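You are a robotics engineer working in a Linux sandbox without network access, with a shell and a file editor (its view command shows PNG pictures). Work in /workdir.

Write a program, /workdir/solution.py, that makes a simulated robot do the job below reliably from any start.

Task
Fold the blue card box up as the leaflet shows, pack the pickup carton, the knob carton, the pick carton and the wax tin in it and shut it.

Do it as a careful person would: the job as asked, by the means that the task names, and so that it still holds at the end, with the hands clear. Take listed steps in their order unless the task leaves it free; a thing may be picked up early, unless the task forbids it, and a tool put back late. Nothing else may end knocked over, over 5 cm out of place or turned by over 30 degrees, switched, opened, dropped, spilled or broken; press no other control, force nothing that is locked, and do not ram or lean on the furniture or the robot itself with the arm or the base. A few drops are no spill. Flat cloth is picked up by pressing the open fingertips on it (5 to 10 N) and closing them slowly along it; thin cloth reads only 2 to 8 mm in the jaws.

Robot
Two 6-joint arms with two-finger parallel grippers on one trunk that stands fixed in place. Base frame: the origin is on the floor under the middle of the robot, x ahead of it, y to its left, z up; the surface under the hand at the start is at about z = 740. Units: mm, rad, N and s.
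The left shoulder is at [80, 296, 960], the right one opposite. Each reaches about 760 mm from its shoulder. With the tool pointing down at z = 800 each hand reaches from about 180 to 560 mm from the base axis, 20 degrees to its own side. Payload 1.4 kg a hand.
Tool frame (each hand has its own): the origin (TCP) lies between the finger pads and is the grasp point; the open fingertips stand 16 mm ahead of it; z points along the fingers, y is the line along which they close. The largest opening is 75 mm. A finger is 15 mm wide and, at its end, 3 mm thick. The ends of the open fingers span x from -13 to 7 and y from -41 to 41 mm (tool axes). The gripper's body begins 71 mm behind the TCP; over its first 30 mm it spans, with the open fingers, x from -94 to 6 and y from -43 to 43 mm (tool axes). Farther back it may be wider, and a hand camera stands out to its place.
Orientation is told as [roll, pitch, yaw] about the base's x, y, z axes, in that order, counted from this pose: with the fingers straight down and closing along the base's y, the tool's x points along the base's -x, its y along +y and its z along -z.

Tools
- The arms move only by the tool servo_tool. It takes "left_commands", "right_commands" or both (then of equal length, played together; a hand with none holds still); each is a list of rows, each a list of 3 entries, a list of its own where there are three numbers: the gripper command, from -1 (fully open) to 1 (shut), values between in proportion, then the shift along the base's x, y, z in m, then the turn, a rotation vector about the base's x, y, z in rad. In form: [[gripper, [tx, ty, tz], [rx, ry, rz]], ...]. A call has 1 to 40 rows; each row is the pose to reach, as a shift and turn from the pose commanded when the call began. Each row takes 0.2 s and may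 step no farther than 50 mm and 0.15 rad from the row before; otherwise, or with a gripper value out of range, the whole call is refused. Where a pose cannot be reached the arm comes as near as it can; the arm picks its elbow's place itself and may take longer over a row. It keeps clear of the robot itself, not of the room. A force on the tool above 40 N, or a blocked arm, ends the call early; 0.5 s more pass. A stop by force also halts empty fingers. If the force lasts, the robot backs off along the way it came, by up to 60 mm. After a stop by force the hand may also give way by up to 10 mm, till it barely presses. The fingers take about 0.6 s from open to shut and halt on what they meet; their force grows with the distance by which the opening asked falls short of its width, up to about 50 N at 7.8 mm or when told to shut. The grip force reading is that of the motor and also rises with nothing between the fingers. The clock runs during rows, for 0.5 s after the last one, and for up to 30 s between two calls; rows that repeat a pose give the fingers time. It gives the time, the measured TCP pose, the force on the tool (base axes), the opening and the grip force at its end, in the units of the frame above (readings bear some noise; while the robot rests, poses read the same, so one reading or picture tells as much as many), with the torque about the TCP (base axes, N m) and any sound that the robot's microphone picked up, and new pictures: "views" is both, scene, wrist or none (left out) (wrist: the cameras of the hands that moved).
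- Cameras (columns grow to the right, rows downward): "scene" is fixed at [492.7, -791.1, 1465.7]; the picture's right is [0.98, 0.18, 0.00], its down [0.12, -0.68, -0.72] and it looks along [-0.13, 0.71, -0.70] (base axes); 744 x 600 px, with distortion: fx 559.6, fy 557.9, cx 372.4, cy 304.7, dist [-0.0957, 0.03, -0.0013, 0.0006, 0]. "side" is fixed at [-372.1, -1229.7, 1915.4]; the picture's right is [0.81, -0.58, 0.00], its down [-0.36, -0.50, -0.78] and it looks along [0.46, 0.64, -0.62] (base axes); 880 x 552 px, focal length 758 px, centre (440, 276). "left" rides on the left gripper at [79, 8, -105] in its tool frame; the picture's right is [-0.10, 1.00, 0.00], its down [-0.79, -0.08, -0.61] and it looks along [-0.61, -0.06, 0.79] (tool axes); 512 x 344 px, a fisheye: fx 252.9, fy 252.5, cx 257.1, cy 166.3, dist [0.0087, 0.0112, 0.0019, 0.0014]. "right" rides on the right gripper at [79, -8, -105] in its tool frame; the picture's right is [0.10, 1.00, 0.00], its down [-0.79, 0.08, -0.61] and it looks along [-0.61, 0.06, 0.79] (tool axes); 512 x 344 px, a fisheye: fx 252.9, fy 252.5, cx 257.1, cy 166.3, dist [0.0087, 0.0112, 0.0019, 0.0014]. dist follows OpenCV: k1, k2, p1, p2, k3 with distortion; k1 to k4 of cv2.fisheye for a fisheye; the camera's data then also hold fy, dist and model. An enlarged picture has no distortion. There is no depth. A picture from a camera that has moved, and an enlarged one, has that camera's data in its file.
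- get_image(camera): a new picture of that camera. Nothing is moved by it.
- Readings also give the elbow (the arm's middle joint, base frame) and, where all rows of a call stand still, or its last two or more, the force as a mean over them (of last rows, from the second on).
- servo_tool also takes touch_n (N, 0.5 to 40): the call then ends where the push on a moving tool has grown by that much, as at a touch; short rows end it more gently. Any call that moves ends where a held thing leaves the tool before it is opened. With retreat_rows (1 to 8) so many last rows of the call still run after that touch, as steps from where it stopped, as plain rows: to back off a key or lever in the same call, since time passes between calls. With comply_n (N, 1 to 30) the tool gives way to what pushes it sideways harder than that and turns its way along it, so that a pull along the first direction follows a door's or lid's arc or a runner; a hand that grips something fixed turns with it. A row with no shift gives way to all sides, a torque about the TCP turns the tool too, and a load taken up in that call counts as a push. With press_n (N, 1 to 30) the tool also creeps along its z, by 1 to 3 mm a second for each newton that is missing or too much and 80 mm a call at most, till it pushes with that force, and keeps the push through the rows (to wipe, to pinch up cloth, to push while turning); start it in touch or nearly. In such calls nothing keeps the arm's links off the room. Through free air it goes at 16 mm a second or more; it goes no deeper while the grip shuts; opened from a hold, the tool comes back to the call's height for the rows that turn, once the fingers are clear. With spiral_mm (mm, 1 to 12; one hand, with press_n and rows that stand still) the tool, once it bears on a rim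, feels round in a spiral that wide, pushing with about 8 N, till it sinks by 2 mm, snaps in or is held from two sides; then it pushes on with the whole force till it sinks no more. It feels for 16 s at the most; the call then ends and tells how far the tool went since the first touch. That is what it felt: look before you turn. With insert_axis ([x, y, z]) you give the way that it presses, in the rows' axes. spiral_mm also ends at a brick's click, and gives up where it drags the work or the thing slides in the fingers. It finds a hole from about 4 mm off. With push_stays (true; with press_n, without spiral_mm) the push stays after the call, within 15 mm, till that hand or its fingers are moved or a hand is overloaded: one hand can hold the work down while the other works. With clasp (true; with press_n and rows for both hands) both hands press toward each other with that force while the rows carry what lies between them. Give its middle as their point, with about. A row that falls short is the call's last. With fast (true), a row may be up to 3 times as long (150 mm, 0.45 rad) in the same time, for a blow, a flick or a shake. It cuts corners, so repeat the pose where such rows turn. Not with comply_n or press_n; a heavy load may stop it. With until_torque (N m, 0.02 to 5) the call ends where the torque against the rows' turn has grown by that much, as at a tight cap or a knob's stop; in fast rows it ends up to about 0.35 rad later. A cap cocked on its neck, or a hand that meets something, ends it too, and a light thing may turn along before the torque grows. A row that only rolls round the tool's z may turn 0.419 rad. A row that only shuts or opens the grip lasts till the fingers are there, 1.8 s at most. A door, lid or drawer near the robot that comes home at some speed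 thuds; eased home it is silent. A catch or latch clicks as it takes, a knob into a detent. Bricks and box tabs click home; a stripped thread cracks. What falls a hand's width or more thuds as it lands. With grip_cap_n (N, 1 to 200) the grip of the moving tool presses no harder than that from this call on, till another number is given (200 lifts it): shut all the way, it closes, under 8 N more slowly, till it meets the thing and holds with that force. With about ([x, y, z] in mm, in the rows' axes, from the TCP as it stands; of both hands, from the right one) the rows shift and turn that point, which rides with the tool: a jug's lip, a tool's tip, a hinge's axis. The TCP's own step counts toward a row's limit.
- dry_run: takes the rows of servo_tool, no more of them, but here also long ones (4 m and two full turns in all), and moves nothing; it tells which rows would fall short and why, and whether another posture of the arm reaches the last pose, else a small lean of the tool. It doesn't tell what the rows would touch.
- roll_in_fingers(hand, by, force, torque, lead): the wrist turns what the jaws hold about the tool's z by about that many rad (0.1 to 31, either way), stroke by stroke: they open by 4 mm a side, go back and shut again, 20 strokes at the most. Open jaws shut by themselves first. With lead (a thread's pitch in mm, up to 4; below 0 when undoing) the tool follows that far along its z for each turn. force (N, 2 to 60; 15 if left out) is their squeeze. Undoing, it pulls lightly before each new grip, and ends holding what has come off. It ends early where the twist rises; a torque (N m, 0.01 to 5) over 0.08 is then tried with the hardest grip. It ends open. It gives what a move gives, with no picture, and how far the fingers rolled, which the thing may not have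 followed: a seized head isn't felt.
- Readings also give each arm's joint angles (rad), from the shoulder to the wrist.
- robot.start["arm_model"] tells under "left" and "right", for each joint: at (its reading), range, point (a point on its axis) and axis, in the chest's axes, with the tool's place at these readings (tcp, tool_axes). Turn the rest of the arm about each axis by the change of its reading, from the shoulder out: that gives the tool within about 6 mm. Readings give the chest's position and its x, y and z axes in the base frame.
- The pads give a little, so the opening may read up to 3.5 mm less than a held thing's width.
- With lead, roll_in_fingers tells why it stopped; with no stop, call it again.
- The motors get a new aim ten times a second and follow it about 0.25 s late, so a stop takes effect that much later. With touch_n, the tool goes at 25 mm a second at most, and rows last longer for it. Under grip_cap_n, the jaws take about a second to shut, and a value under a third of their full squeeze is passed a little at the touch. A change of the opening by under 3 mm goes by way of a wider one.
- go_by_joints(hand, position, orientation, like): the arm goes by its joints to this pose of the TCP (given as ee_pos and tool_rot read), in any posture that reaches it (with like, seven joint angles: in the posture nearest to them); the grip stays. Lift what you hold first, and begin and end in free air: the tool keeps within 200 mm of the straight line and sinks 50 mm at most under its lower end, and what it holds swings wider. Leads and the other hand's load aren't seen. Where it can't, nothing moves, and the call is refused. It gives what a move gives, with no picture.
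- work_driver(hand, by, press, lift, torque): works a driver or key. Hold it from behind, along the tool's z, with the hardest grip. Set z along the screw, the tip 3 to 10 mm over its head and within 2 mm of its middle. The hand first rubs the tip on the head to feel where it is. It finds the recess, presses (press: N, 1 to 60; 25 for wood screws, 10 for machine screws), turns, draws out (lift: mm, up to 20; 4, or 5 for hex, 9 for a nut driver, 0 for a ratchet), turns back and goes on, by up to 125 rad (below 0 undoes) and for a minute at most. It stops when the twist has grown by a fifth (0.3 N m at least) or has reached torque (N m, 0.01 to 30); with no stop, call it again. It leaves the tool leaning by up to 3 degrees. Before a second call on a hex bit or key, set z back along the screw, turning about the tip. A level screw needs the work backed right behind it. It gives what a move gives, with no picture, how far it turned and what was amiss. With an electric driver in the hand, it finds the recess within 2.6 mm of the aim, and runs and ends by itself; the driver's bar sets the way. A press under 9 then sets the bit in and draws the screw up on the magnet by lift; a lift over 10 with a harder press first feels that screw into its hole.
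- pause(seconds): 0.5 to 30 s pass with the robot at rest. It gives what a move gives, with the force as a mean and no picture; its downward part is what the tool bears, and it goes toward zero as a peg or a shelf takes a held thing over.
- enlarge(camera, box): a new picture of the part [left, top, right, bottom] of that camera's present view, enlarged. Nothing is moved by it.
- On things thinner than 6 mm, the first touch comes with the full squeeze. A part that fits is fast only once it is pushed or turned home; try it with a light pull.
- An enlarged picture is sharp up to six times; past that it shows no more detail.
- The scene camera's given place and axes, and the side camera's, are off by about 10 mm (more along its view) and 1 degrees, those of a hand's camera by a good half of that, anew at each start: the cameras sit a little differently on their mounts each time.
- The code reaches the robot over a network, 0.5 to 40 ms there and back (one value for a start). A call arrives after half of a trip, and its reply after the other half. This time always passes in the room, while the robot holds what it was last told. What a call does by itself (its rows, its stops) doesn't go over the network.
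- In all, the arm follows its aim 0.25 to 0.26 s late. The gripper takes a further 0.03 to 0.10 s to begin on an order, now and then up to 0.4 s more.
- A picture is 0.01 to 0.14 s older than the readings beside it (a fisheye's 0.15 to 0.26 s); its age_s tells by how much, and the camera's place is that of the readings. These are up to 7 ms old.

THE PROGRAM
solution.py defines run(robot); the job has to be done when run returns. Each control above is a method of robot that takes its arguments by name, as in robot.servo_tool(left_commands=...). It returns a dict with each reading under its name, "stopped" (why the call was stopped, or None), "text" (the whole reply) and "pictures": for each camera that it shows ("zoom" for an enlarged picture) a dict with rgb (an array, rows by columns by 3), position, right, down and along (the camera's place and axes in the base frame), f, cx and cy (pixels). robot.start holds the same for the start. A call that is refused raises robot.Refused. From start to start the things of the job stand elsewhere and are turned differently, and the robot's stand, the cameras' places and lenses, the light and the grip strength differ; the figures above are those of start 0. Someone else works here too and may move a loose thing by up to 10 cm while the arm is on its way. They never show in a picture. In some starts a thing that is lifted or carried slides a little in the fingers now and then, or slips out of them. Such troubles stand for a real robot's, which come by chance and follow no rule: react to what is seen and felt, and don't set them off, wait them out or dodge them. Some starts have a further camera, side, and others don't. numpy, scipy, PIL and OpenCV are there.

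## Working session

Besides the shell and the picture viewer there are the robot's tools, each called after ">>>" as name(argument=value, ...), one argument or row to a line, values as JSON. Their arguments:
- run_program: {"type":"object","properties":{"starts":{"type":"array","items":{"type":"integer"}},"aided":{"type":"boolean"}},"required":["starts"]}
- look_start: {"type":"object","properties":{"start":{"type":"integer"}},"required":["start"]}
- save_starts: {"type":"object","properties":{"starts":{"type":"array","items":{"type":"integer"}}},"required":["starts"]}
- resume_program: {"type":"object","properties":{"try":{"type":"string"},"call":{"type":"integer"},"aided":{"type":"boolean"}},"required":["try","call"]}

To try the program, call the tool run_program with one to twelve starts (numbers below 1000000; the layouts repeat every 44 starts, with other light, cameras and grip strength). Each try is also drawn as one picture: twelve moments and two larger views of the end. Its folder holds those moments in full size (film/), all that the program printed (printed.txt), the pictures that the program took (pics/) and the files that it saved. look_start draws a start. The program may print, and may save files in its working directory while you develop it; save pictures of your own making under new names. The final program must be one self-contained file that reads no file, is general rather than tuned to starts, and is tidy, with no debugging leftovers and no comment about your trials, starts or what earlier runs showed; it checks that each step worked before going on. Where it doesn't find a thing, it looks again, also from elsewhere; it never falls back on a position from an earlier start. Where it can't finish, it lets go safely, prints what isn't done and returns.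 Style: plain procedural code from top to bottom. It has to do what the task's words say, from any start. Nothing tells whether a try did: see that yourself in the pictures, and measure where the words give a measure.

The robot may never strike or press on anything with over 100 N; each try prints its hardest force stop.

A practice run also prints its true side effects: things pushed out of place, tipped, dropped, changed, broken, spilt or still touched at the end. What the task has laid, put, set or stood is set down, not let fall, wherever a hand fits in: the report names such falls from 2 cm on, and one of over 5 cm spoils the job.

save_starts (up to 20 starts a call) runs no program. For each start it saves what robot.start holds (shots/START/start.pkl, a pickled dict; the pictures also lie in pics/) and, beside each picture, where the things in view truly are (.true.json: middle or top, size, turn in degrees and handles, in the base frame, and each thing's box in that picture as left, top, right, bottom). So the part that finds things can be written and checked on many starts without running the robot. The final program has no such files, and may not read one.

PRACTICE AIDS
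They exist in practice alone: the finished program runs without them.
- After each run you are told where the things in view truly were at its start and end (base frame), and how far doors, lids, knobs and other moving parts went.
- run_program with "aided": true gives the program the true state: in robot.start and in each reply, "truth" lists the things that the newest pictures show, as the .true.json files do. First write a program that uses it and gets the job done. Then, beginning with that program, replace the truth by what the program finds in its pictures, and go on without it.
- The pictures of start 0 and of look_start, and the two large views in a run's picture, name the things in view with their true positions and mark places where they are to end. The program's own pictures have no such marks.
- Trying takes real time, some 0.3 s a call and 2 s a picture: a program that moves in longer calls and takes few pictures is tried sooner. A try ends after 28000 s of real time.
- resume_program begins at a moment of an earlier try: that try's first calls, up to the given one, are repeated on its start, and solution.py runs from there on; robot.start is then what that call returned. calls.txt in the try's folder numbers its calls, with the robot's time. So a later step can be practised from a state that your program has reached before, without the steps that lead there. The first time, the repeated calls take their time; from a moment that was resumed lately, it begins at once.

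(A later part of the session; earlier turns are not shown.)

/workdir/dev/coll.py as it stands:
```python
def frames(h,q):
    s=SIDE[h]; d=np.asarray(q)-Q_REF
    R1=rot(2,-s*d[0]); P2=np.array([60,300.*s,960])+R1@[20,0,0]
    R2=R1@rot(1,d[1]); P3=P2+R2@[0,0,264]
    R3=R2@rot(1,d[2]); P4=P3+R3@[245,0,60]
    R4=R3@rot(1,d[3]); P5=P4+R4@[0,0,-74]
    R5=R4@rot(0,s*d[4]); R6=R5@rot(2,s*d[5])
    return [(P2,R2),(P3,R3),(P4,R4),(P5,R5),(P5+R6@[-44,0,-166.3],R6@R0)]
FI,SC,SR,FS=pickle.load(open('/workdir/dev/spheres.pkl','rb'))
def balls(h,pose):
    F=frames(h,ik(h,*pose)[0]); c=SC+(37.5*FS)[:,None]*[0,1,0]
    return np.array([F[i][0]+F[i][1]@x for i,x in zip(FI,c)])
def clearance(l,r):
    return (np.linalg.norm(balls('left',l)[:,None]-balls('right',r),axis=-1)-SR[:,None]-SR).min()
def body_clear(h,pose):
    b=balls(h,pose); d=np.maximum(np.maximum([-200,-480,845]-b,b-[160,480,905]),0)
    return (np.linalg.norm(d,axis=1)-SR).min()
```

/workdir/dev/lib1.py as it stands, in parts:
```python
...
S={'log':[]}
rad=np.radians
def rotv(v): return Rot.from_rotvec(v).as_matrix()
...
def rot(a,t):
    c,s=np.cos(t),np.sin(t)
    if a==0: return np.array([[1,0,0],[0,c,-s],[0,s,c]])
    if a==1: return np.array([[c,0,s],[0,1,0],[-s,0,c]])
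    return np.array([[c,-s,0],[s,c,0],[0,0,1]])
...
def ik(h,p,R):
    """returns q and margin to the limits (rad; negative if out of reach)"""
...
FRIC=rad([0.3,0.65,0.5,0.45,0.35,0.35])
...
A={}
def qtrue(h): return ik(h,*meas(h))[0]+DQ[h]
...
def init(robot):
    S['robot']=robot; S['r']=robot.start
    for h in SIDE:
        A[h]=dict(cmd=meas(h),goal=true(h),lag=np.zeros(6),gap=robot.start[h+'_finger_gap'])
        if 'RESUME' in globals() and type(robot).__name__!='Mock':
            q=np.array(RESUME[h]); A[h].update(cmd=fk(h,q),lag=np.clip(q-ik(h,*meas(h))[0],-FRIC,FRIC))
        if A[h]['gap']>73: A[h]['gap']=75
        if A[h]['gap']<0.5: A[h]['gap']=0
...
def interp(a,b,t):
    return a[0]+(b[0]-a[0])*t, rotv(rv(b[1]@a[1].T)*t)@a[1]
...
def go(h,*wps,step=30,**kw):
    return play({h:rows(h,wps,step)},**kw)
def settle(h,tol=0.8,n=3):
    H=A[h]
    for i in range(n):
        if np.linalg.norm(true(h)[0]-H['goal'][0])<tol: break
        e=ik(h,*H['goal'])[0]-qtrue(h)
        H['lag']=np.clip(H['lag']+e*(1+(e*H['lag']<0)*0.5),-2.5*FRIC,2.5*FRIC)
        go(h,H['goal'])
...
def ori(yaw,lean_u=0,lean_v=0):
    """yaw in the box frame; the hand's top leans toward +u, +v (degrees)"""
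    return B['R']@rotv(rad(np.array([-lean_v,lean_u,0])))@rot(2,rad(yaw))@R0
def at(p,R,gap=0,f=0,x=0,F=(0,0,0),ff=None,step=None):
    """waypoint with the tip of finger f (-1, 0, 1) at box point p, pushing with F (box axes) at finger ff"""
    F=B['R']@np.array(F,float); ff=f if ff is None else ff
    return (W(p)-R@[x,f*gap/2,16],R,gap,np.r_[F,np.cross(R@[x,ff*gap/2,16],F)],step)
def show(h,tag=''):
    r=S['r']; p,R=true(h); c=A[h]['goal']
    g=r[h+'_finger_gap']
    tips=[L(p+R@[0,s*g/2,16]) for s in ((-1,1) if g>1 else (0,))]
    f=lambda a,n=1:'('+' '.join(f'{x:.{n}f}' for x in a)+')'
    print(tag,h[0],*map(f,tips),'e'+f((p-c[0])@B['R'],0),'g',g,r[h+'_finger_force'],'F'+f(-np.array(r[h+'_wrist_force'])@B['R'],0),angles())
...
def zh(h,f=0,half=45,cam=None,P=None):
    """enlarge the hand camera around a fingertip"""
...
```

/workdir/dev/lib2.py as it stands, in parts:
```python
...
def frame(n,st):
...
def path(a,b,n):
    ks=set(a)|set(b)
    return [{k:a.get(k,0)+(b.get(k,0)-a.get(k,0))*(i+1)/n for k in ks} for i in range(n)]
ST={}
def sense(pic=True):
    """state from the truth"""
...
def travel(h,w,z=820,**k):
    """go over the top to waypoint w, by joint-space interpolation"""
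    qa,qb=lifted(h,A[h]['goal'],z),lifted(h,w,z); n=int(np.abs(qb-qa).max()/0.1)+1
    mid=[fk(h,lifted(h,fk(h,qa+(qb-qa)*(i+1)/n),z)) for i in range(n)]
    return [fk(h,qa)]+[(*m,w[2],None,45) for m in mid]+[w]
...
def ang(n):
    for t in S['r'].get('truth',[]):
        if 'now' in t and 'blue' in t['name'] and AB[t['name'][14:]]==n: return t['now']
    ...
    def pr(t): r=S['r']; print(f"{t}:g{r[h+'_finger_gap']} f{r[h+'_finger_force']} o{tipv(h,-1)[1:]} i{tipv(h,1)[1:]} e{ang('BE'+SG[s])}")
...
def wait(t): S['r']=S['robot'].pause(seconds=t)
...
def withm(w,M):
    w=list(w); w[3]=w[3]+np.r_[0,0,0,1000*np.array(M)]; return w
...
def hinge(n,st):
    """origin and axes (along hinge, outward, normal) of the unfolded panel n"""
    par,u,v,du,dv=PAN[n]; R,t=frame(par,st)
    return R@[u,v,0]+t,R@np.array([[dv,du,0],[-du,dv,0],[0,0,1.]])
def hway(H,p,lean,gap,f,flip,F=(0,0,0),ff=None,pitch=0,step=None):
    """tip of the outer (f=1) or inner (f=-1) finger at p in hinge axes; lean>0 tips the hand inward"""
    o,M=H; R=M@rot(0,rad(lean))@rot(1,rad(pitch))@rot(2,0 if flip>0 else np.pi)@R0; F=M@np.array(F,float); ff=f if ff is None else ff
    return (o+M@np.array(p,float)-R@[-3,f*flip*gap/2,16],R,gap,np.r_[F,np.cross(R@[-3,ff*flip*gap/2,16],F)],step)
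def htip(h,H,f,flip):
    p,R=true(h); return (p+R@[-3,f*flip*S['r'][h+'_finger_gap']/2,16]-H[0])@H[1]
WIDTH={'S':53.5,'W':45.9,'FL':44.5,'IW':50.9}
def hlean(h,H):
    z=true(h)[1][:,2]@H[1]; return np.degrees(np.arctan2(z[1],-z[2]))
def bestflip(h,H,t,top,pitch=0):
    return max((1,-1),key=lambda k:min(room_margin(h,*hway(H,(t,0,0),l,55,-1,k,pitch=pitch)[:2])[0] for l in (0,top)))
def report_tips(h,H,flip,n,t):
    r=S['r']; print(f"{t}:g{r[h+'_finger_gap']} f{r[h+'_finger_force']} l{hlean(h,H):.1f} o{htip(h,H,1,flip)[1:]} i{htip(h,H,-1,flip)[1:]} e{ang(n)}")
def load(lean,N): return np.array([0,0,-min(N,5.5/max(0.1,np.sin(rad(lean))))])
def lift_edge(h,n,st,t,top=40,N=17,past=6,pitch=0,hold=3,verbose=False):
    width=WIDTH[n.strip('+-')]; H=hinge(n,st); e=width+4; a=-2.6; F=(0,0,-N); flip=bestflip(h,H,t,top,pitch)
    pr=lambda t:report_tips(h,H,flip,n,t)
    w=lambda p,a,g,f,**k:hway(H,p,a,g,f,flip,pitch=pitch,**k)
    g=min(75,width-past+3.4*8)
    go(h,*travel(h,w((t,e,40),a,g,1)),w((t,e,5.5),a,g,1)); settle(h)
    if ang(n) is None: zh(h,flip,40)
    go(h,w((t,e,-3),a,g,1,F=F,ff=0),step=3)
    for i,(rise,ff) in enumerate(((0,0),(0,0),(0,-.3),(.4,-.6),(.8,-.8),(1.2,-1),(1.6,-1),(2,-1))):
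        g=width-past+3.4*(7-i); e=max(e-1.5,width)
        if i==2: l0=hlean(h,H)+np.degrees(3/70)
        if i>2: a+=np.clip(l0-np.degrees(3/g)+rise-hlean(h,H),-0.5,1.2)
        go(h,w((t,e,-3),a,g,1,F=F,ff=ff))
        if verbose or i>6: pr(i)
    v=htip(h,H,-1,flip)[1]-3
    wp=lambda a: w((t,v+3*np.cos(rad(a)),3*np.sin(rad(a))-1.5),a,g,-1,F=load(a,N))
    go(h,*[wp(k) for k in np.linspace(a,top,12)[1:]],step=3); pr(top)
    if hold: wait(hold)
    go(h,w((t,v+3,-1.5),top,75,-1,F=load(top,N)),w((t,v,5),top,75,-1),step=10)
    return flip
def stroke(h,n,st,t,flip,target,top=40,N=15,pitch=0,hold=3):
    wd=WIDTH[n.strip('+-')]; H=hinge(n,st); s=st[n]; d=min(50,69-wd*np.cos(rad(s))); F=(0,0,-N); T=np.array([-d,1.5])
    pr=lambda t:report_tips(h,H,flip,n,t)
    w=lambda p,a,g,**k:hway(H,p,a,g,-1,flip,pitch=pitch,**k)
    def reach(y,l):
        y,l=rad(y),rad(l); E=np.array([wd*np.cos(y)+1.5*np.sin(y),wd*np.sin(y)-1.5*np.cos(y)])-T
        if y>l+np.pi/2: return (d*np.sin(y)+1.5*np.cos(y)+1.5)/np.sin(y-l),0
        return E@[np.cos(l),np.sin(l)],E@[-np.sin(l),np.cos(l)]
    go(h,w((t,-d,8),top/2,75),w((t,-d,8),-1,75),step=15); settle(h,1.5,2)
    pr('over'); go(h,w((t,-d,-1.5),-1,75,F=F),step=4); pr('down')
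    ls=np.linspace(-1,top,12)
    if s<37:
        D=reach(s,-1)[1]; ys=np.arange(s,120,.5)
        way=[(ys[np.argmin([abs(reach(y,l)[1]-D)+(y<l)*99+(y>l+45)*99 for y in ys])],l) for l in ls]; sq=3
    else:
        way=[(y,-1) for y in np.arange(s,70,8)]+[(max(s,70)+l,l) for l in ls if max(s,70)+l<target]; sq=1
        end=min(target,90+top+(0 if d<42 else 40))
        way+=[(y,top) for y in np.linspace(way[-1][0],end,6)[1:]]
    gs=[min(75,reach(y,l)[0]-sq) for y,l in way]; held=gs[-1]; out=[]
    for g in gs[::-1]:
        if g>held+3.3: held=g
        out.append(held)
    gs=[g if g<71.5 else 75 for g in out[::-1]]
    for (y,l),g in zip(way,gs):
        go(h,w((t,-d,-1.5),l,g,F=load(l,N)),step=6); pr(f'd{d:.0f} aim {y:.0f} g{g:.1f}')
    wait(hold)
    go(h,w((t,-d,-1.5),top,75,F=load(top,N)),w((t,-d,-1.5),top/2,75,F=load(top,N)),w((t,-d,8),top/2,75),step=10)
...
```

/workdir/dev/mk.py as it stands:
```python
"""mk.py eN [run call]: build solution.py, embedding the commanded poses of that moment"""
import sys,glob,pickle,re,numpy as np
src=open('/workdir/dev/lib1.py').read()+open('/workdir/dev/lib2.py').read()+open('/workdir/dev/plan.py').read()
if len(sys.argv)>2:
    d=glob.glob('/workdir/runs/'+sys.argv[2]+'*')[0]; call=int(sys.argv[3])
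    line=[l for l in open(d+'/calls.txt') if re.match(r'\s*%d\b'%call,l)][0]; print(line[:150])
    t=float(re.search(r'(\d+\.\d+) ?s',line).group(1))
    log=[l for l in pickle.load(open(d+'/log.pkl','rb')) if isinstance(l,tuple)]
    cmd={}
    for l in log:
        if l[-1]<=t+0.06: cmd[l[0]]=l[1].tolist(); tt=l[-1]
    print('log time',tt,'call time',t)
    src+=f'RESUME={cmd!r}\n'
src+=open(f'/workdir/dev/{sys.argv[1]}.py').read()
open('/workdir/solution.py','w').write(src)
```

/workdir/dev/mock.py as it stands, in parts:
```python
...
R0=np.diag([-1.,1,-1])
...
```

>>> resume_program(
  try="runs/038_start0",
  call=16,
  aided=true,
)

```text
start 0: the program ran to its end; ended at 50 s after 16 calls; force stops 0; side effects: none; picture: runs/039_start0/film.png
truly, at the start (base frame, mm): blue card box middle [354.0, -99.0, 741.0], turned -155.0 degrees; pickup carton middle [388.0, 181.0, 753.0], turned -76.0 degrees; blue card box inside top [355.0, -100.0, 743.0], turned -155.0 degrees; knob carton middle [244.0, 146.0, 752.0], turned -35.0 degrees; pick carton middle [293.0, 256.0, 749.0], turned 123.0 degrees; wax tin middle [518.0, 220.0, 749.0], turned 92.0 degrees; blue card box right front ear middle [192.0, -56.0, 741.0], turned to -0.0 degrees (shut 90.0, open 0.0); blue card box right side middle [238.0, -153.0, 741.0], turned to -0.0 degrees (shut 90.0, open 0.0); blue card box front wall middle [308.0, -1.0, 741.0], turned to -0.0 degrees (shut 90.0, open 0.0); blue card box wall top middle [295.0, 26.0, 741.0], turned to 0.0 degrees (shut 90.0, open 0.0); new roller middle [338.0, 360.0, 758.0], turned -70.0 degrees; blue card box inner wall middle [283.0, 53.0, 741.0], turned to 0.0 degrees (shut 90.0, open 0.0); blue card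 box right back ear middle [284.0, -250.0, 741.0], turned to 0.0 degrees (shut 90.0, open 0.0); blue card box back wall middle [400.0, -196.0, 741.0], turned to -0.0 degrees (shut 90.0, open 0.0); crank middle [353.0, 485.0, 805.0], turned -90.0 degrees; blue card box left front ear middle [424.0, 53.0, 741.0], turned to -0.0 degrees (shut 90.0, open 0.0)
truly, at the end (base frame, mm): blue card box middle [356.0, -98.0, 741.0], turned -155.0 degrees; pickup carton middle [388.0, 181.0, 753.0], turned -76.0 degrees; blue card box inside top [357.0, -99.0, 743.0], turned -155.0 degrees; knob carton middle [244.0, 146.0, 752.0], turned -35.0 degrees; pick carton middle [293.0, 256.0, 749.0], turned 123.0 degrees; wax tin middle [518.0, 220.0, 749.0], turned 92.0 degrees; blue card box right side middle [242.0, -152.0, 750.0], turned to 19.5 degrees (shut 90.0, open 0.0); blue card box right back ear middle [288.0, -249.0, 751.0], turned to 0.6 degrees (shut 90.0, open 0.0); blue card box back wall middle [402.0, -196.0, 742.0], turned to 0.1 degrees (shut 90.0, open 0.0); blue card box right front ear middle [196.0, -54.0, 750.0], turned to 0.2 degrees (shut 90.0, open 0.0); blue card box right lid wing middle [341.0, -342.0, 742.0], turned to 0.0 degrees (shut 90.0, open 0.0); blue card box front wall middle [310.0, 0.0, 742.0], turned to 0.5 degrees (shut 90.0, open 0.0); blue card box lid middle [446.0, -289.0, 742.0], turned to -0.1 degrees (shut 90.0, open 0.0); blue card box wall top middle [298.0, 27.0, 742.0], turned to -0.0 degrees (shut 90.0, open 0.0); blue card box inner wall middle [285.0, 54.0, 742.0], turned to -0.0 degrees (shut 90.0, open 0.0); blue card box left side middle [472.0, -43.0, 742.0], turned to 0.0 degrees (shut 90.0, open 0.0)
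truly, parts that move: blue card box right front ear turns from 90 (shut) to 0 (open) degrees: -0 at the start, -0 to 0.2 on the way, 0.2 at the end; blue card box right side turns from 90 (shut) to 0 (open) degrees: -0 at the start, -0 to 42.3 on the way, 19.5 at the end; blue card box front wall turns from 90 (shut) to 0 (open) degrees: -0 at the start, -0 to 0.5 on the way, 0.5 at the end; blue card box wall top turns from 90 (shut) to 0 (open) degrees: 0 at the start, 0 to 0 on the way, -0 at the end; blue card box inner wall turns from 90 (shut) to 0 (open) degrees: 0 at the start, 0 to 0 on the way, -0 at the end; blue card box right back ear turns from 90 (shut) to 0 (open) degrees: 0 at the start, 0 to 0.6 on the way, 0.6 at the end; blue card box back wall turns from 90 (shut) to 0 (open) degrees: -0 at the start, -0 to 0.4 on the way, 0.1 at the end; blue card box left front ear turns from 90 (shut) to 0 (open) degrees: -0 at the start, -0 to -0 on the way, -0 at the end
ST x=356 y=-98 th=25 S-=19
-1
over:g75.0 f0.0 l-0.9 o[56.4  6.8] i[-18.6   8. ] e19.1
down:g74.8 f0.0 l1.2 o[68.6 -0.3] i[-6.2 -1.8] e19.1
d18 aim 19 g66.2:g65.4 f0.0 l1.6 o[59.3  0.3] i[-6.1 -1.5] e19.1
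d18 aim 24 g62.5:g62.5 f0.0 l5.2 o[55.7  4.3] i[-6.5 -1.3] e23.9
d18 aim 29 g62.5:g62.4 f0.2 l8.9 o[54.9  8.3] i[-6.8 -1.3] e27.6
d18 aim 35 g62.5:g62.2 f0.0 l12.4 o[53.8 12.1] i[-7.  -1.3] e30.2
d18 aim 40 g62.5:g62.4 f0.0 l16.0 o[52.6 15.9] i[-7.4 -1.3] e32.5
d18 aim 45 g62.5:g62.4 f0.0 l19.4 o[51.3 19.5] i[-7.6 -1.2] e34.4
d18 aim 50 g59.2:g59.2 f0.1 l23.6 o[47.9 22.8] i[-6.4 -0.9] e37.5
d18 aim 55 g59.2:g59.4 f0.0 l27.7 o[46.3 26.9] i[-6.3 -0.7] e39.0
d18 aim 60 g59.2:g58.6 f0.1 l31.2 o[43.5 29.9] i[-6.6 -0.5] e19.5
d18 aim 65 g55.3:g55.0 f0.1 l35.0 o[38.8 31.5] i[-6.2 -0.1] e19.5
d18 aim 69 g55.3:g55.0 f0.1 l38.9 o[36.4 34.7] i[-6.4  0.2] e19.5
d18 aim 74 g55.3:g55.0 f0.2 l42.4 o[34.2 37.4] i[-6.4  0.4] e19.5
ST x=356 y=-98 th=25 S-=20
```

```bash
cd /workdir; python3 - <<'E'
s=open('dev/lib2.py').read()
s=s.replace("pr('over'); go(h,w((t,-d,-1.5),-1,75,F=F),step=4); pr('down')","""pr('over'); go(h,w((t,-d,-4),-1,75),step=4); pr('touch'); go(h,w((t,-d,-3),-1,75,F=(0,0,-N/2)),w((t,-d,-1.5),-1,75,F=F),step=4); pr('down')
    if type(S['robot']).__name__!='Mock': d=-htip(h,H,-1,flip)[1]; T[0]=-d""")
s=s.replace("    go(h,w((t,e,-3),a,g,1,F=F,ff=0),step=3)\n","    go(h,w((t,e,-6),a,g,1),step=4); pr('touch')\n    go(h,w((t,e,-3),a,g,1,F=F,ff=0),step=3); pr('down')\n")
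open('dev/lib2.py','w').write(s)
E
python3 dev/mk.py e13 038 16; python3 dev/mock.py | tail -2
```

```text
16 29.2 s servo_tool

log time 29.2 call time 29.2
mock ok 17 calls 20 s
tight (call: arms, body) {}
```

>>> resume_program(
  try="runs/038_start0",
  call=16,
  aided=true,
)

```text
start 0: the program ran to its end; ended at 50 s after 17 calls; force stops 0; side effects: none; picture: runs/040_start0/film.png
truly, at the start (base frame, mm): blue card box middle [354.0, -99.0, 741.0], turned -155.0 degrees; pickup carton middle [388.0, 181.0, 753.0], turned -76.0 degrees; blue card box inside top [355.0, -100.0, 743.0], turned -155.0 degrees; knob carton middle [244.0, 146.0, 752.0], turned -35.0 degrees; pick carton middle [293.0, 256.0, 749.0], turned 123.0 degrees; wax tin middle [518.0, 220.0, 749.0], turned 92.0 degrees; blue card box right front ear middle [192.0, -56.0, 741.0], turned to -0.0 degrees (shut 90.0, open 0.0); blue card box right side middle [238.0, -153.0, 741.0], turned to -0.0 degrees (shut 90.0, open 0.0); blue card box front wall middle [308.0, -1.0, 741.0], turned to -0.0 degrees (shut 90.0, open 0.0); blue card box wall top middle [295.0, 26.0, 741.0], turned to 0.0 degrees (shut 90.0, open 0.0); new roller middle [338.0, 360.0, 758.0], turned -70.0 degrees; blue card box inner wall middle [283.0, 53.0, 741.0], turned to 0.0 degrees (shut 90.0, open 0.0); blue card box right back ear middle [284.0, -250.0, 741.0], turned to 0.0 degrees (shut 90.0, open 0.0); blue card box back wall middle [400.0, -196.0, 741.0], turned to -0.0 degrees (shut 90.0, open 0.0); crank middle [353.0, 485.0, 805.0], turned -90.0 degrees; blue card box left front ear middle [424.0, 53.0, 741.0], turned to -0.0 degrees (shut 90.0, open 0.0)
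truly, at the end (base frame, mm): blue card box middle [359.0, -97.0, 741.0], turned -155.0 degrees; pickup carton middle [388.0, 181.0, 753.0], turned -76.0 degrees; blue card box inside top [360.0, -98.0, 743.0], turned -155.0 degrees; knob carton middle [244.0, 146.0, 752.0], turned -35.0 degrees; pick carton middle [293.0, 256.0, 749.0], turned 123.0 degrees; wax tin middle [518.0, 220.0, 749.0], turned 92.0 degrees; blue card box right side middle [246.0, -150.0, 754.0], turned to 28.7 degrees (shut 90.0, open 0.0); blue card box right back ear middle [292.0, -247.0, 754.0], turned to 0.6 degrees (shut 90.0, open 0.0); blue card box back wall middle [405.0, -195.0, 742.0], turned to 0.1 degrees (shut 90.0, open 0.0); blue card box right front ear middle [201.0, -53.0, 754.0], turned to 0.2 degrees (shut 90.0, open 0.0); blue card box right lid wing middle [344.0, -341.0, 742.0], turned to 0.0 degrees (shut 90.0, open 0.0); blue card box front wall middle [313.0, 1.0, 742.0], turned to 0.5 degrees (shut 90.0, open 0.0); blue card box lid middle [449.0, -288.0, 742.0], turned to -0.2 degrees (shut 90.0, open 0.0); blue card box wall top middle [300.0, 28.0, 742.0], turned to -0.0 degrees (shut 90.0, open 0.0); blue card box inner wall middle [288.0, 55.0, 742.0], turned to -0.1 degrees (shut 90.0, open 0.0); blue card box left side middle [475.0, -42.0, 742.0], turned to 0.0 degrees (shut 90.0, open 0.0)
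truly, parts that move: blue card box right front ear turns from 90 (shut) to 0 (open) degrees: -0 at the start, -0 to 0.2 on the way, 0.2 at the end; blue card box right side turns from 90 (shut) to 0 (open) degrees: -0 at the start, -0 to 55.9 on the way, 28.7 at the end; blue card box front wall turns from 90 (shut) to 0 (open) degrees: -0 at the start, -0 to 0.6 on the way, 0.5 at the end; blue card box wall top turns from 90 (shut) to 0 (open) degrees: 0 at the start, 0 to 0 on the way, -0 at the end; blue card box inner wall turns from 90 (shut) to 0 (open) degrees: 0 at the start, -0.1 to 0 on the way, -0.1 at the end; blue card box right back ear turns from 90 (shut) to 0 (open) degrees: 0 at the start, 0 to 0.6 on the way, 0.6 at the end; blue card box back wall turns from 90 (shut) to 0 (open) degrees: -0 at the start, -0 to 0.4 on the way, 0.1 at the end; blue card box left front ear turns from 90 (shut) to 0 (open) degrees: -0 at the start, -0 to -0 on the way, -0 at the end
ST x=356 y=-98 th=25 S-=19
-1
over:g75.0 f0.0 l-1.2 o[56.8  6.8] i[-18.2   8.4] e19.1
touch:g74.8 f0.0 l-1.0 o[58.3 -2. ] i[-16.5  -0.6] e19.1
down:g75.0 f0.0 l-0.3 o[61.6 -1.9] i[-13.4  -1.5] e19.1
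d13 aim 19 g60.3:g61.5 f6.7 l0.3 o[55.1 -1. ] i[-6.4 -1.4] e21.2
d13 aim 24 g60.3:g61.0 f4.8 l3.9 o[53.6  2.7] i[-7.3 -1.4] e26.1
d13 aim 29 g60.3:g60.6 f2.3 l7.4 o[52.6  6.6] i[-7.5 -1.2] e30.8
d13 aim 33 g56.8:g57.0 f2.1 l11.8 o[49.9 10.4] i[-5.9 -1.2] e36.0
d13 aim 38 g56.8:g56.5 f0.2 l15.4 o[48.2 13.7] i[-6.3 -1.3] e40.3
d13 aim 43 g56.8:g56.5 f0.4 l19.0 o[46.9 17.3] i[-6.5 -1.1] e43.6
d13 aim 47 g56.8:g56.2 f0.0 l22.8 o[45.  20.7] i[-6.8 -1.1] e47.4
d13 aim 52 g56.8:g56.5 f0.3 l26.2 o[43.8 24. ] i[-6.9 -0.9] e48.7
d13 aim 57 g53.3:g53.7 f0.6 l30.4 o[41.1 26.6] i[-5.2 -0.6] e49.5
d13 aim 61 g53.3:g53.7 f0.0 l34.3 o[39.1 29.8] i[-5.3 -0.4] e52.4
d13 aim 66 g53.3:g53.7 f1.0 l37.8 o[37.1 32.9] i[-5.4 -0. ] e54.3
d13 aim 70 g53.3:g53.7 f0.4 l41.5 o[35.1 35.9] i[-5.1  0.3] e55.9
ST x=359 y=-97 th=25 S-=29
```

```bash
cd /workdir; python3 - <<'E'
s=open('dev/lib2.py').read()
s=s[:s.index('def load(lean,N)')]
s+='''MOCK=lambda: type(S['robot']).__name__=='Mock'
def load(lean,N): return np.array([0,0,-min(N,8/max(0.1,np.sin(rad(lean))))])
def fold_up(h,n,st,t,top=40,N=17,past=6,pitch=0,hold=3,verbose=False):
    """ends with the panel upright between the fingers"""
    width=WIDTH[n.strip('+-')]; H=hinge(n,st); e=width+4; a=-2.6; F=(0,0,-N); flip=bestflip(h,H,t,top,pitch)
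    pr=lambda t:report_tips(h,H,flip,n,t)
    w=lambda p,a,g,f,**k:hway(H,p,a,g,f,flip,pitch=pitch,**k)
    g=min(75,width-past+3.4*8)
    go(h,*travel(h,w((t,e,40),a,g,1)),w((t,e,5.5),a,g,1)); settle(h)
    if ang(n) is None: zh(h,flip,40)
    go(h,w((t,e,-6),a,g,1),step=4)
    go(h,w((t,e,-3),a,g,1,F=F,ff=0),step=3); pr('down')
    for i,(rise,ff) in enumerate(((0,0),(0,0),(0,-.3),(.5,-.6),(1,-.8),(1.5,-1),(2,-1),(2.5,-1))):
        g=width-past+3.4*(7-i); e=max(e-1.5,width)
        if i==2: l0=hlean(h,H)+np.degrees(3/70)
        if i>2 and not MOCK(): a+=np.clip(l0-np.degrees(3/g)+rise-hlean(h,H),-0.5,1.2)
        go(h,w((t,e,-3),a,g,1,F=F,ff=ff))
        if verbose or i>6: pr(i)
    v=0 if MOCK() else htip(h,H,-1,flip)[1]-3
    for k in range(5):
        wp=lambda a,g: w((t,v+(3*np.cos(rad(a)) if k==0 else 0),-1.5),a,g,-1,F=load(a,N))
        go(h,*[wp(x,g) for x in np.linspace(a,top,12)[1:]],step=3 if k==0 else 6); pr('top')
        wait(hold)
        if not MOCK(): v=htip(h,H,-1,flip)[1]
        a=-1; g0=width+9; k=1
        go(h,wp(top,g0),*[wp(x,g0) for x in np.linspace(top,a,8)[1:]],step=8); pr('back')
        g=min(g+6.8,width+1)
        while True:
            r=go(h,wp(a,g))
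            if verbose: pr('close')
            if r[h+'_finger_force']>7.5 or g<16: break
            g-=3.4 if g>30 else 6
        pr('closed')
        if g<16: break
    go(h,w((t,v,12),a,g,-1),*[w((t,v-1.5,12),a,0,0)]*3,step=8); pr('pinch')
    return flip
def held(n,st,t,flip,r=12,gap=0,pitch=0,down=5,M=0,step=None):
    """the panel n between the fingertips, r from its hinge"""
    y=rad(st[n]); H=hinge(n,st)
    w=hway(H,(t,r*np.cos(y),r*np.sin(y)),st[n]-90,gap,0,flip,F=(0,0,-down),pitch=pitch,step=step)
    return withm(w,H[1][:,0]*M)
'''
open('dev/lib2.py','w').write(s)
E
cat > dev/e12.py <<'E'
def wall(h,n,t,over,after):
    st=dict(ST); flip=fold_up(h,n,st,t,verbose=n=='S-'); st=sense(False); st[n]=90
    nx={**st,n:over}
    go(h,*[held(n,s,t,flip,M=0.003*s[n]) for s in path(st,nx,8)],step=15); show(h,'over'); print(S['r'][h+'_ft_torque'])
    wait(5); show(h,'held')
    go(h,*[held(n,s,t,flip,down=3) for s in path(nx,{**st,n:88},5)],step=20); st[n]=88
    nx={**st,**after}
    go(h,*[held(n,s,t,flip,down=2) for s in path(st,nx,5)],step=20); show(h,'moved')
    go(h,held(n,nx,t,flip,gap=30,down=0),held(n,nx,t,flip,r=80,gap=30,down=0),step=20)
    if MOCK(): ST.update(nx)
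    sense()
def run(robot):
    init(robot); h='right'; st=sense(False)
    wall(h,'S+',-30,140,dict(x=380,y=-130,th=-25))
    wall(h,'S-',0,140,dict(x=370,y=-100,th=-15))
E
python3 dev/mk.py e12; python3 dev/mock.py | tail -2
```

```text
mock FAILED at call 31
tight (call: arms, body) {}
```

```bash
cd /workdir; python3 dev/mock.py | grep -B3 LIMIT | cut -c1-200; sed -i "s/r\[h+'_finger_force'\]>7.5 or g<16: break/(r[h+'_finger_force']>7.5 or g<16): break/" dev/lib2.py
```

```text
pinch:g0.0 f7 l-0.4 o[-0.7 15.2] i[-0.7 15.2] eNone
ST x=354 y=-99 th=25
[0.02, 0.02, 0.02]
LIMIT right [ 482.3 -118.4  769.5] [ 17.4  49.4  83.6  49.1  87.5 123.6] -0.1
```

```bash
cd /workdir; sed -i 's/hold=3,verbose=False):/hold=3,verbose=False,flip=None):/; s/F=(0,0,-N); flip=bestflip(h,H,t,top,pitch)/F=(0,0,-N); flip=flip or bestflip(h,H,t,top,pitch)/' dev/lib2.py; sed -i "s/def wall(h,n,t,over,after)/def wall(h,n,t,over,after,flip=None)/; s/verbose=n=='S-')/verbose=n=='S-',flip=flip)/; s/dict(x=380,y=-130,th=-25))/dict(x=380,y=-130,th=-25),1)/" dev/e12.py; python3 dev/mk.py e12; python3 dev/mock.py | tail -2;  sed -i "s/th=-25),1)/th=-25),-1)/" dev/e12.py; python3 dev/mk.py e12; python3 dev/mock.py | tail -2
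```

```text
mock FAILED at call 31
tight (call: arms, body) {}
mock ok 64 calls 82 s
tight (call: arms, body) {}
```

>>> run_program(
  starts=[0],
  aided=true,
)

```text
start 0: the program ran to its end; ended at 165 s after 95 calls; force stops 0; side effects: none; picture: runs/041_start0/film.png
truly, at the start (base frame, mm): blue card box middle [354.0, -99.0, 741.0], turned -155.0 degrees; pickup carton middle [388.0, 181.0, 753.0], turned -76.0 degrees; blue card box inside top [355.0, -100.0, 743.0], turned -155.0 degrees; knob carton middle [244.0, 146.0, 752.0], turned -35.0 degrees; pick carton middle [293.0, 256.0, 749.0], turned 123.0 degrees; wax tin middle [518.0, 220.0, 749.0], turned 92.0 degrees; blue card box right front ear middle [192.0, -56.0, 741.0], turned to -0.0 degrees (shut 90.0, open 0.0); blue card box right side middle [238.0, -153.0, 741.0], turned to -0.0 degrees (shut 90.0, open 0.0); blue card box front wall middle [308.0, -1.0, 741.0], turned to -0.0 degrees (shut 90.0, open 0.0); blue card box wall top middle [295.0, 26.0, 741.0], turned to 0.0 degrees (shut 90.0, open 0.0); new roller middle [338.0, 360.0, 758.0], turned -70.0 degrees; blue card box inner wall middle [283.0, 53.0, 741.0], turned to 0.0 degrees (shut 90.0, open 0.0); blue card box right back ear middle [284.0, -250.0, 741.0], turned to 0.0 degrees (shut 90.0, open 0.0); blue card box back wall middle [400.0, -196.0, 741.0], turned to -0.0 degrees (shut 90.0, open 0.0); crank middle [353.0, 485.0, 805.0], turned -90.0 degrees; blue card box left front ear middle [424.0, 53.0, 741.0], turned to -0.0 degrees (shut 90.0, open 0.0)
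truly, at the end (base frame, mm): blue card box middle [370.0, -108.0, 742.0], turned 164.0 degrees; pickup carton middle [388.0, 181.0, 753.0], turned -76.0 degrees; blue card box inside top [370.0, -109.0, 743.0], turned 164.0 degrees; knob carton middle [244.0, 146.0, 752.0], turned -35.0 degrees; pick carton middle [293.0, 256.0, 749.0], turned 123.0 degrees; wax tin middle [518.0, 220.0, 749.0], turned 92.0 degrees; blue card box right side middle [265.0, -78.0, 767.0], turned to 73.6 degrees (shut 90.0, open 0.0); blue card box right front ear middle [294.0, 26.0, 767.0], turned to -0.3 degrees (shut 90.0, open 0.0); blue card box right back ear middle [236.0, -181.0, 767.0], turned to -0.6 degrees (shut 90.0, open 0.0); blue card box front wall middle [400.0, -3.0, 742.0], turned to 0.3 degrees (shut 90.0, open 0.0); blue card box back wall middle [341.0, -212.0, 742.0], turned to -0.4 degrees (shut 90.0, open 0.0); blue card box wall top middle [408.0, 25.0, 742.0], turned to -0.1 degrees (shut 90.0, open 0.0); blue card box inner wall middle [416.0, 54.0, 742.0], turned to -0.1 degrees (shut 90.0, open 0.0); blue card box left side middle [475.0, -137.0, 767.0], turned to 74.1 degrees (shut 90.0, open 0.0); blue card box right lid wing middle [199.0, -282.0, 742.0], turned to 0.5 degrees (shut 90.0, open 0.0); blue card box left front ear middle [504.0, -34.0, 767.0], turned to 0.0 degrees (shut 90.0, open 0.0)
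truly, parts that move: blue card box right front ear turns from 90 (shut) to 0 (open) degrees: -0 at the start, -0.3 to 0.5 on the way, -0.3 at the end; blue card box right side turns from 90 (shut) to 0 (open) degrees: -0 at the start, -0 to 127 on the way, 73.6 at the end; blue card box front wall turns from 90 (shut) to 0 (open) degrees: -0 at the start, -0 to 0.7 on the way, 0.3 at the end; blue card box wall top turns from 90 (shut) to 0 (open) degrees: 0 at the start, -0.1 to 0 on the way, -0.1 at the end; blue card box inner wall turns from 90 (shut) to 0 (open) degrees: 0 at the start, -0.2 to 0 on the way, -0.1 at the end; blue card box right back ear turns from 90 (shut) to 0 (open) degrees: 0 at the start, -0.6 to 0.6 on the way, -0.6 at the end; blue card box back wall turns from 90 (shut) to 0 (open) degrees: -0 at the start, -0.5 to 0.9 on the way, -0.4 at the end; blue card box left front ear turns from 90 (shut) to 0 (open) degrees: -0 at the start, -0 to 0.4 on the way, 0 at the end
14.3  -0.1] e0.9
1:g69.5 f7.4 l-2.1 o[57.3 -2.8] i[-12.1  -0.3] e1.0
2:g66.1 f8.8 l-2.1 o[56.5 -2.6] i[-9.6 -0.2] e1.0
3:g62.7 f8.6 l-2.2 o[56.5 -2.6] i[-6.1 -0.2] e1.1
4:g59.5 f9.4 l-2.2 o[55.3 -2.6] i[-4.2 -0.3] e1.2
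5:g56.5 f10.2 l-1.9 o[53.9 -2.4] i[-2.5 -0.5] e1.5
6:g52.5 f9.7 l-1.3 o[53.2 -1.9] i[ 0.7 -0.8] e2.6
7:g49.9 f12.6 l-0.7 o[52.7 -1.4] i[ 2.8 -0.8] e3.3
top:g49.4 f12.5 l39.2 o[37.9 31.4] i[-0.4  0.1] e43.8
back:g62.5 f0.2 l-0.6 o[66.1 -0.5] i[3.6 0.1] e15.7
close:g54.4 f0.0 l-1.1 o[58.2 -1.4] i[ 3.8 -0.3] e15.6
close:g51.1 f0.1 l-1.0 o[55.1 -1. ] i[ 4.  -0.1] e15.4
close:g48.6 f6.5 l-1.0 o[52.7 -1.1] i[ 4.1 -0.2] e15.5
close:g47.7 f15.6 l-0.5 o[52.2 -0.4] i[ 4.5 -0. ] e16.3
closed:g47.7 f15.6 l-0.5 o[52.2 -0.4] i[ 4.5 -0. ] e16.3
top:g46.4 f13.6 l40.5 o[36.7 31.2] i[1.4 1.1] e58.6
back:g62.2 f0.0 l-0.9 o[67.1 -1.1] i[ 4.9 -0.1] e26.0
close:g51.1 f0.1 l-1.4 o[54.5 -1.4] i[ 3.4 -0.2] e26.0
close:g47.1 f0.1 l-1.1 o[50.7 -1.2] i[ 3.6 -0.3] e26.0
close:g46.0 f9.7 l-1.1 o[49.7 -1.1] i[ 3.7 -0.2] e26.4
closed:g46.0 f9.7 l-1.1 o[49.7 -1.1] i[ 3.7 -0.2] e26.4
top:g44.4 f1.1 l39.5 o[35.5 28.1] i[ 1.2 -0.1] e69.1
back:g62.5 f0.2 l-0.8 o[67.4 -1. ] i[ 4.9 -0.1] e33.2
close:g50.4 f0.0 l-1.7 o[54.3 -1.4] i[4. 0.] e33.2
close:g47.2 f0.0 l-1.0 o[51.4 -1.1] i[ 4.2 -0.3] e33.2
close:g44.1 f0.1 l-1.2 o[48.3 -1.3] i[ 4.2 -0.4] e33.2
close:g43.0 f0.0 l-0.8 o[47.2 -1.2] i[ 4.2 -0.6] e36.4
close:g37.5 f2.3 l-1.0 o[42.2 -1.1] i[ 4.7 -0.4] e42.9
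TEXT stopped in row 1 (right hand): the held thing left the tool; the commanded pose is now the measured one
STOP stopped in row 1 (right hand): the held thing left the tool; the commanded pose is now the measured one
close:g33.9 f1.9 l-1.5 o[37.9  0.6] i[4.1 1.5] e48.3
close:g30.4 f2.0 l-0.8 o[34.9 -1.1] i[ 4.5 -0.6] e54.0
close:g26.7 f2.1 l-0.8 o[31.2 -0.8] i[ 4.5 -0.5] e58.6
close:g20.2 f2.3 l-0.4 o[24.7 -0.7] i[ 4.5 -0.6] e66.7
close:g14.8 f1.5 l-0.0 o[20.1 -0.8] i[ 5.3 -0.8] e73.9
closed:g14.8 f1.5 l-0.0 o[20.1 -0.8] i[ 5.3 -0.8] e73.9
pinch:g2.9 f10.6 l-0.8 o[ 0.8 12.1] i[-2.1 12.1] e84.9
ST x=381 y=-132 th=-24 S-=85 S+=75
over r (-81.2 -0.6 20.9) (-83.5 -0.6 23.4) e(9 3 14) g 3.4 49.9 F(5 3 -15) | box[22.  1. 11.] 0 t5 S-126.3 S+74.2
[-0.95, -2.58, -0.15]
held r (-80.6 -0.4 20.7) (-82.6 -0.4 22.9) e(10 3 13) g 2.9 50.1 F(5 3 -14) | box[22.  1. 11.] 0 t5 S-127.0 S+74.2
moved r (-124.1 4.9 7.4) (-126.2 4.6 7.3) e(-2 -1 -6) g 2.1 50.3 F(-1 -2 1) | box[-20.  17.   3.] 8 t1 S-87.7 S+74.1
ST x=370 y=-108 th=-16 S-=74 S+=74
```

```bash
cd /workdir; head -22 runs/041_start0/printed.txt | cut -c1-190; awk '{print $1,$2,$4}' runs/041_start0/calls.txt | sed -n '30,46p' | tr '\n' ';'
```

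```text
ST x=354 y=-99 th=25
down:g74.7 f0.0 l-2.2 o[58.2 -4.3] i[-16.4  -1.4] e-0.0
7:g49.8 f10.5 l-1.0 o[51.9 -2.7] i[ 2.1 -1.8] e2.9
top:g49.5 f9.3 l39.3 o[35.7 33.2] i[-2.5  1.8] e43.0
back:g62.1 f0.1 l-0.0 o[63.5 -1.5] i[ 1.4 -1.5] e15.6
closed:g48.9 f9.2 l0.3 o[51.3 -0.8] i[ 2.4 -1.1] e15.2
top:g48.4 f7.2 l40.1 o[34.2 33. ] i[-2.8  1.8] e55.3
back:g62.5 f0.0 l0.4 o[64.2 -1.2] i[ 1.7 -1.6] e23.8
closed:g46.9 f13.5 l0.4 o[49.3 -0.4] i[ 2.4 -0.8] e24.2
top:g45.8 f8.6 l40.4 o[32.1 31.5] i[-2.8  1.9] e65.1
back:g62.2 f0.0 l0.2 o[64.2 -1.4] i[ 2.  -1.6] e30.6
TEXT stopped in row 1 (right hand): the held thing left the tool; the commanded pose is now the measured one
STOP stopped in row 1 (right hand): the held thing left the tool; the commanded pose is now the measured one
TEXT stopped in row 1 (right hand): the held thing left the tool; the commanded pose is now the measured one
STOP stopped in row 1 (right hand): the held thing left the tool; the commanded pose is now the measured one
TEXT stopped in row 1 (right hand): the held thing left the tool; the commanded pose is now the measured one
STOP stopped in row 1 (right hand): the held thing left the tool; the commanded pose is now the measured one
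closed:g18.6 f1.9 l-0.9 o[13.4  1. ] i[-5.2  1.3] e68.4
pinch:g2.2 f32.7 l-1.6 o[-4.2  6.7] i[-6.4  6.8] e85.8
ST x=351 y=-102 th=26 S-=1 S+=86
over r (93.7 31.5 12.2) (89.9 31.5 8.0) e(-0 4 1) g 5.7 49.0 F(-1 -1 -18) | box[-4.  1.  3.] 1 t1 S+129.1 S-1.1
[-1.26, 3.4, -0.51]
30 54.6 servo_tool;31 55.9 servo_tool;32 57.1 servo_tool;33 58.4 servo_tool;34 59.1 servo_tool;35 60.3 servo_tool;36 61.3 servo_tool;37 63.1 servo_tool;38 64.3 servo_tool;39 66.0 servo_tool;40 67.0 servo_tool;41 68.7 servo_tool;42 71.1 servo_tool;43 76.6 pause;44 79.1 servo_tool;45 81.7 servo_tool;46 83.2 servo_tool;
```

```bash
cd /workdir; python3 - <<'E'
s=open('dev/lib2.py').read()
a=s.index("    v=0 if MOCK() else htip(h,H,-1,flip)[1]-3\n"); b=s.index("def held(")
s=s[:a]+'''    v=0 if MOCK() else htip(h,H,-1,flip)[1]-3
    for k in range(5):
        wp=lambda a,g,z=-1.5,N=N,dv=0: w((t,v+dv,z),a,g,-1,F=load(a,N))
        go(h,*[wp(x,g,N=N,dv=3*np.cos(rad(x))*(k==0)) for x in np.linspace(a,top,12)[1:]],step=3 if k==0 else 6); pr('top')
        wait(hold)
        if not MOCK(): v=htip(h,H,-1,flip)[1]
        a=-1; g0=width+14; N=10
        go(h,wp(top,g0,N=6),wp(top,g0,3,0,-2),step=8)
        if k+1==strokes: return flip
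        v-=3
        go(h,*[wp(x,g0,5,0) for x in np.linspace(top,a,8)[1:]],step=8); settle(h,1.5,2)
        go(h,wp(a,g0,-4,0),step=4); go(h,wp(a,g0),step=4); pr('back')
        g=min(g+10.2,width+3)
        while True:
            r=go(h,wp(a,g))
            if verbose: pr('close')
            if r[h+'_finger_force']>6.5 or g<16: break
            g-=3.4 if g>36 else 6
        pr('closed')
        if g<16: break
        if not MOCK(): v=htip(h,H,-1,flip)[1]
    go(h,w((t,v,20),a,g,-1),step=8); go(h,w((t,v,20),a,0,0),step=8); go(h,*[A[h]['goal']]*3); pr('pinch')
    return flip
'''+s[b:]
s=s.replace("verbose=False,flip=None):","verbose=False,flip=None,strokes=0):").replace("def held(n,st,t,flip,r=12","def held(n,st,t,flip,r=20")
s+='''FINGER=np.array([(x,y*(3.5+.18*D),16-D) for D in range(0,46,3) for x in (7,-3,-13-.84*D) for y in (-1,1)])
def touch(n,st,u,v,R,F=0,clear=0,inside=None,step=None):
    """closed fingers against the outer face of panel n, the tip over (u,v)"""
    Q,t=frame(n,st); P=(FINGER-[-3,0,16])@R.T@Q+[u,v,0]
    P=P[inside(P)] if inside else P
    p=Q@[u,v,-1.5-clear-P[:,2].max()]+t; f=Q[:,2]*F
    return (p-R@[-3,0,16],R,0,np.r_[f,np.cross(R@[-3,0,16],f)],step)
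def press(h,p,R,N=14):
    go(h,*travel(h,at((p[0],p[1],80),R,0,x=-3),z=830),at((p[0],p[1],9),R,0,x=-3)); settle(h,1.5,2)
    go(h,at((p[0],p[1],-2),R,0,x=-3),step=4); go(h,at((p[0],p[1],0),R,0,x=-3,F=(0,0,-N)),step=4)
def unpress(h):
    p,R=A[h]['goal']; go(h,(p+[0,0,2],R),step=8); go(h,(p-100*R[:,2],R))
def ear_way(n,st,yaw0=0,lean=20,over=125,pitch=0):
    s=1 if n[2]=='+' else -1; e=1 if n[0]=='F' else -1; Rb=rot(2,rad(st['th']))
    def w(y,F=None,clear=0,z=28):
        R=Rb@rotv(rad(np.array([0,pitch,0])))@rot(2,rad(s*e*(max(y,55)-90)))@rot(0,-e*rad(lean))@rot(2,rad(yaw0))@R0
        return touch(n,{**st,n:y},s*(101.5+z),e*(78.2+43),R,(0.44*y+8)*0.037 if F is None else F,clear,lambda P:s*P[:,0]<156)
    a=w(st.get(n,0),0,12); up=lambda x:(x[0]+[0,0,55],x[1],0)
    b=w(over-55,0,6)
    return [up(a),a],[w(y) for y in np.linspace(st.get(n,0),over,13)],[w(y,0) for y in np.linspace(over,over-55,5)[1:]]+[b,up(b)]
def push_ear(h,n,st,**k):
    a,b,c=ear_way(n,st,**k)
    go(h,*travel(h,a[0],z=830),a[1]); settle(h,2,1); show(h,'ear start')
    go(h,*b[:7],step=12); show(h,'mid'); go(h,*b[7:],step=12); show(h,'over')
    H=A[h]; g=b[-1]
    for i in range(2):
        e=ik(h,*H['goal'])[0]-qtrue(h); H['lag']=np.clip(H['lag']+e,-3*FRIC,3*FRIC); go(h,g)
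    show(h,'over'); wait(4)
    go(h,*c,step=20); show(h,'done')
def front_way(st,u=0,yaw0=0,l=36,pitch=0):
    Rb=rot(2,rad(st['th'])); out=[]; i0=st.get('IW',23)
    K=np.array([(0,0,i0,28,0,0),(20,8,i0+3,28,0,2),(45,14,i0+6,28,0,2.5),(70,18,i0+9,28,60,3),(88,25,35,28,60,3.5),(89,45,46,25,52,4.5),(89,60,60,14,-1,6),(90,75,75,3,-1,6),(90,86,86,0,-1,3)],float)
    for x in np.arange(0,len(K)-0.99,0.5):
        k=[np.interp(x,range(len(K)),c) for c in K.T]; s={**st,'FW':k[0],'WT':k[1],'IW':k[2]}
        R=Rb@rot(1,rad(pitch))@rot(0,-rad(k[3]))@rot(2,rad(yaw0))@R0; f=1 if yaw0 else -1
        w=touch('IW',s,u,141.1+l,R,k[5],0,lambda P:P[:,1]<192.5)
        tip=w[0]+R@[-3,0,16]; g=k[4]; F=w[3][:3]
        if x>=5:
            Q,t=frame('FW',s); g=(-1.5-((tip-t)@Q)[2])/(-f*R[:,1]@Q[:,2])+(2 if x==5 else 0)
            F=F*np.array([0,0,1])
        if sum(k[:3])>185:
            Q,t=frame('IW',s); tip=Q@[u,141.1+l,-1.5]+t; Q,t=frame('FW',s); g=(-1.5-((tip-t)@Q)[2])/(-f*R[:,1]@Q[:,2])
        out.append((tip-R@[-3,f*g/2,16],R,g,np.r_[F,np.cross(R@[-3,f*g/2,16],F)]))
    return out
'''
open('dev/lib2.py','w').write(s)
E
cat > dev/e12.py <<'E'
def wall(h,n,t,over,after,flip=None,top=45):
    st=dict(ST); flip=fold_up(h,n,st,t,top=top,flip=flip); st=sense(False); st[n]=90
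    nx={**st,n:over}
    go(h,*[held(n,s,t,flip,M=0.003*s[n]) for s in path(st,nx,8)],step=15); show(h,'over'); print(S['r'][h+'_ft_torque'])
    wait(5)
    go(h,*[held(n,s,t,flip,down=3) for s in path(nx,{**st,n:88},5)],step=20); st[n]=88
    nx={**st,**after}
    go(h,*[held(n,s,t,flip,down=2) for s in path(st,nx,5)],step=20)
    go(h,held(n,nx,t,flip,gap=30,down=0),held(n,nx,t,flip,r=80,gap=30,down=0),step=20)
    if MOCK(): ST.update(nx)
    sense()
def run(robot):
    init(robot); h='right'; st=sense(False)
    wall(h,'S+',-30,140,dict(x=380,y=-130,th=-25),-1)
    wall(h,'S-',0,140,dict(x=365,y=-95,th=-5))
    fold_up(h,'IW',dict(ST),0,top=45,strokes=1)
    p,R=A[h]['goal']; go(h,(p-80*R[:,2],R)); st=sense()
    press(h,(0,-25),ori(0,0,-20)); st=sense()
    for n in ('FE+','FE-'): push_ear('left',n,st,pitch=-10 if n=='FE+' else 0)
    st=sense()
E
python3 dev/mk.py e12; python3 dev/mock.py | tail -3
```

```text
LIMIT left [502.7  20.8 838.5] [ 29.1  77.6  13.1  83.6  75.2 -11.8] -0.51
mock FAILED at call 140
tight (call: arms, body) {}
```

```bash
cd /workdir; python3 - <<'E'
s=open('dev/lib2.py').read()
s=s.replace("R=Rb@rotv(rad(np.array([0,pitch,0])))@rot(2,rad(s*e*(max(y,55)-90)))@rot(0,-e*rad(lean))@rot(2,rad(yaw0))@R0","R=Rb@rotv(rad(np.array([-e*lean,pitch,0])))@rot(2,rad(yaw0+s*e*(max(y,55)-90)))@R0")
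open('dev/lib2.py','w').write(s)
E
sed -i "s/pitch=-10 if n=='FE+' else 0/pitch=-20 if n=='FE+' else 10/" dev/e12.py; python3 dev/mk.py e12; python3 dev/mock.py | tail -3
```

```text
ST x=365 y=-95 th=-5 S+=88 S-=88
mock ok 153 calls 234 s
tight (call: arms, body) {147: (99, 5)}
```

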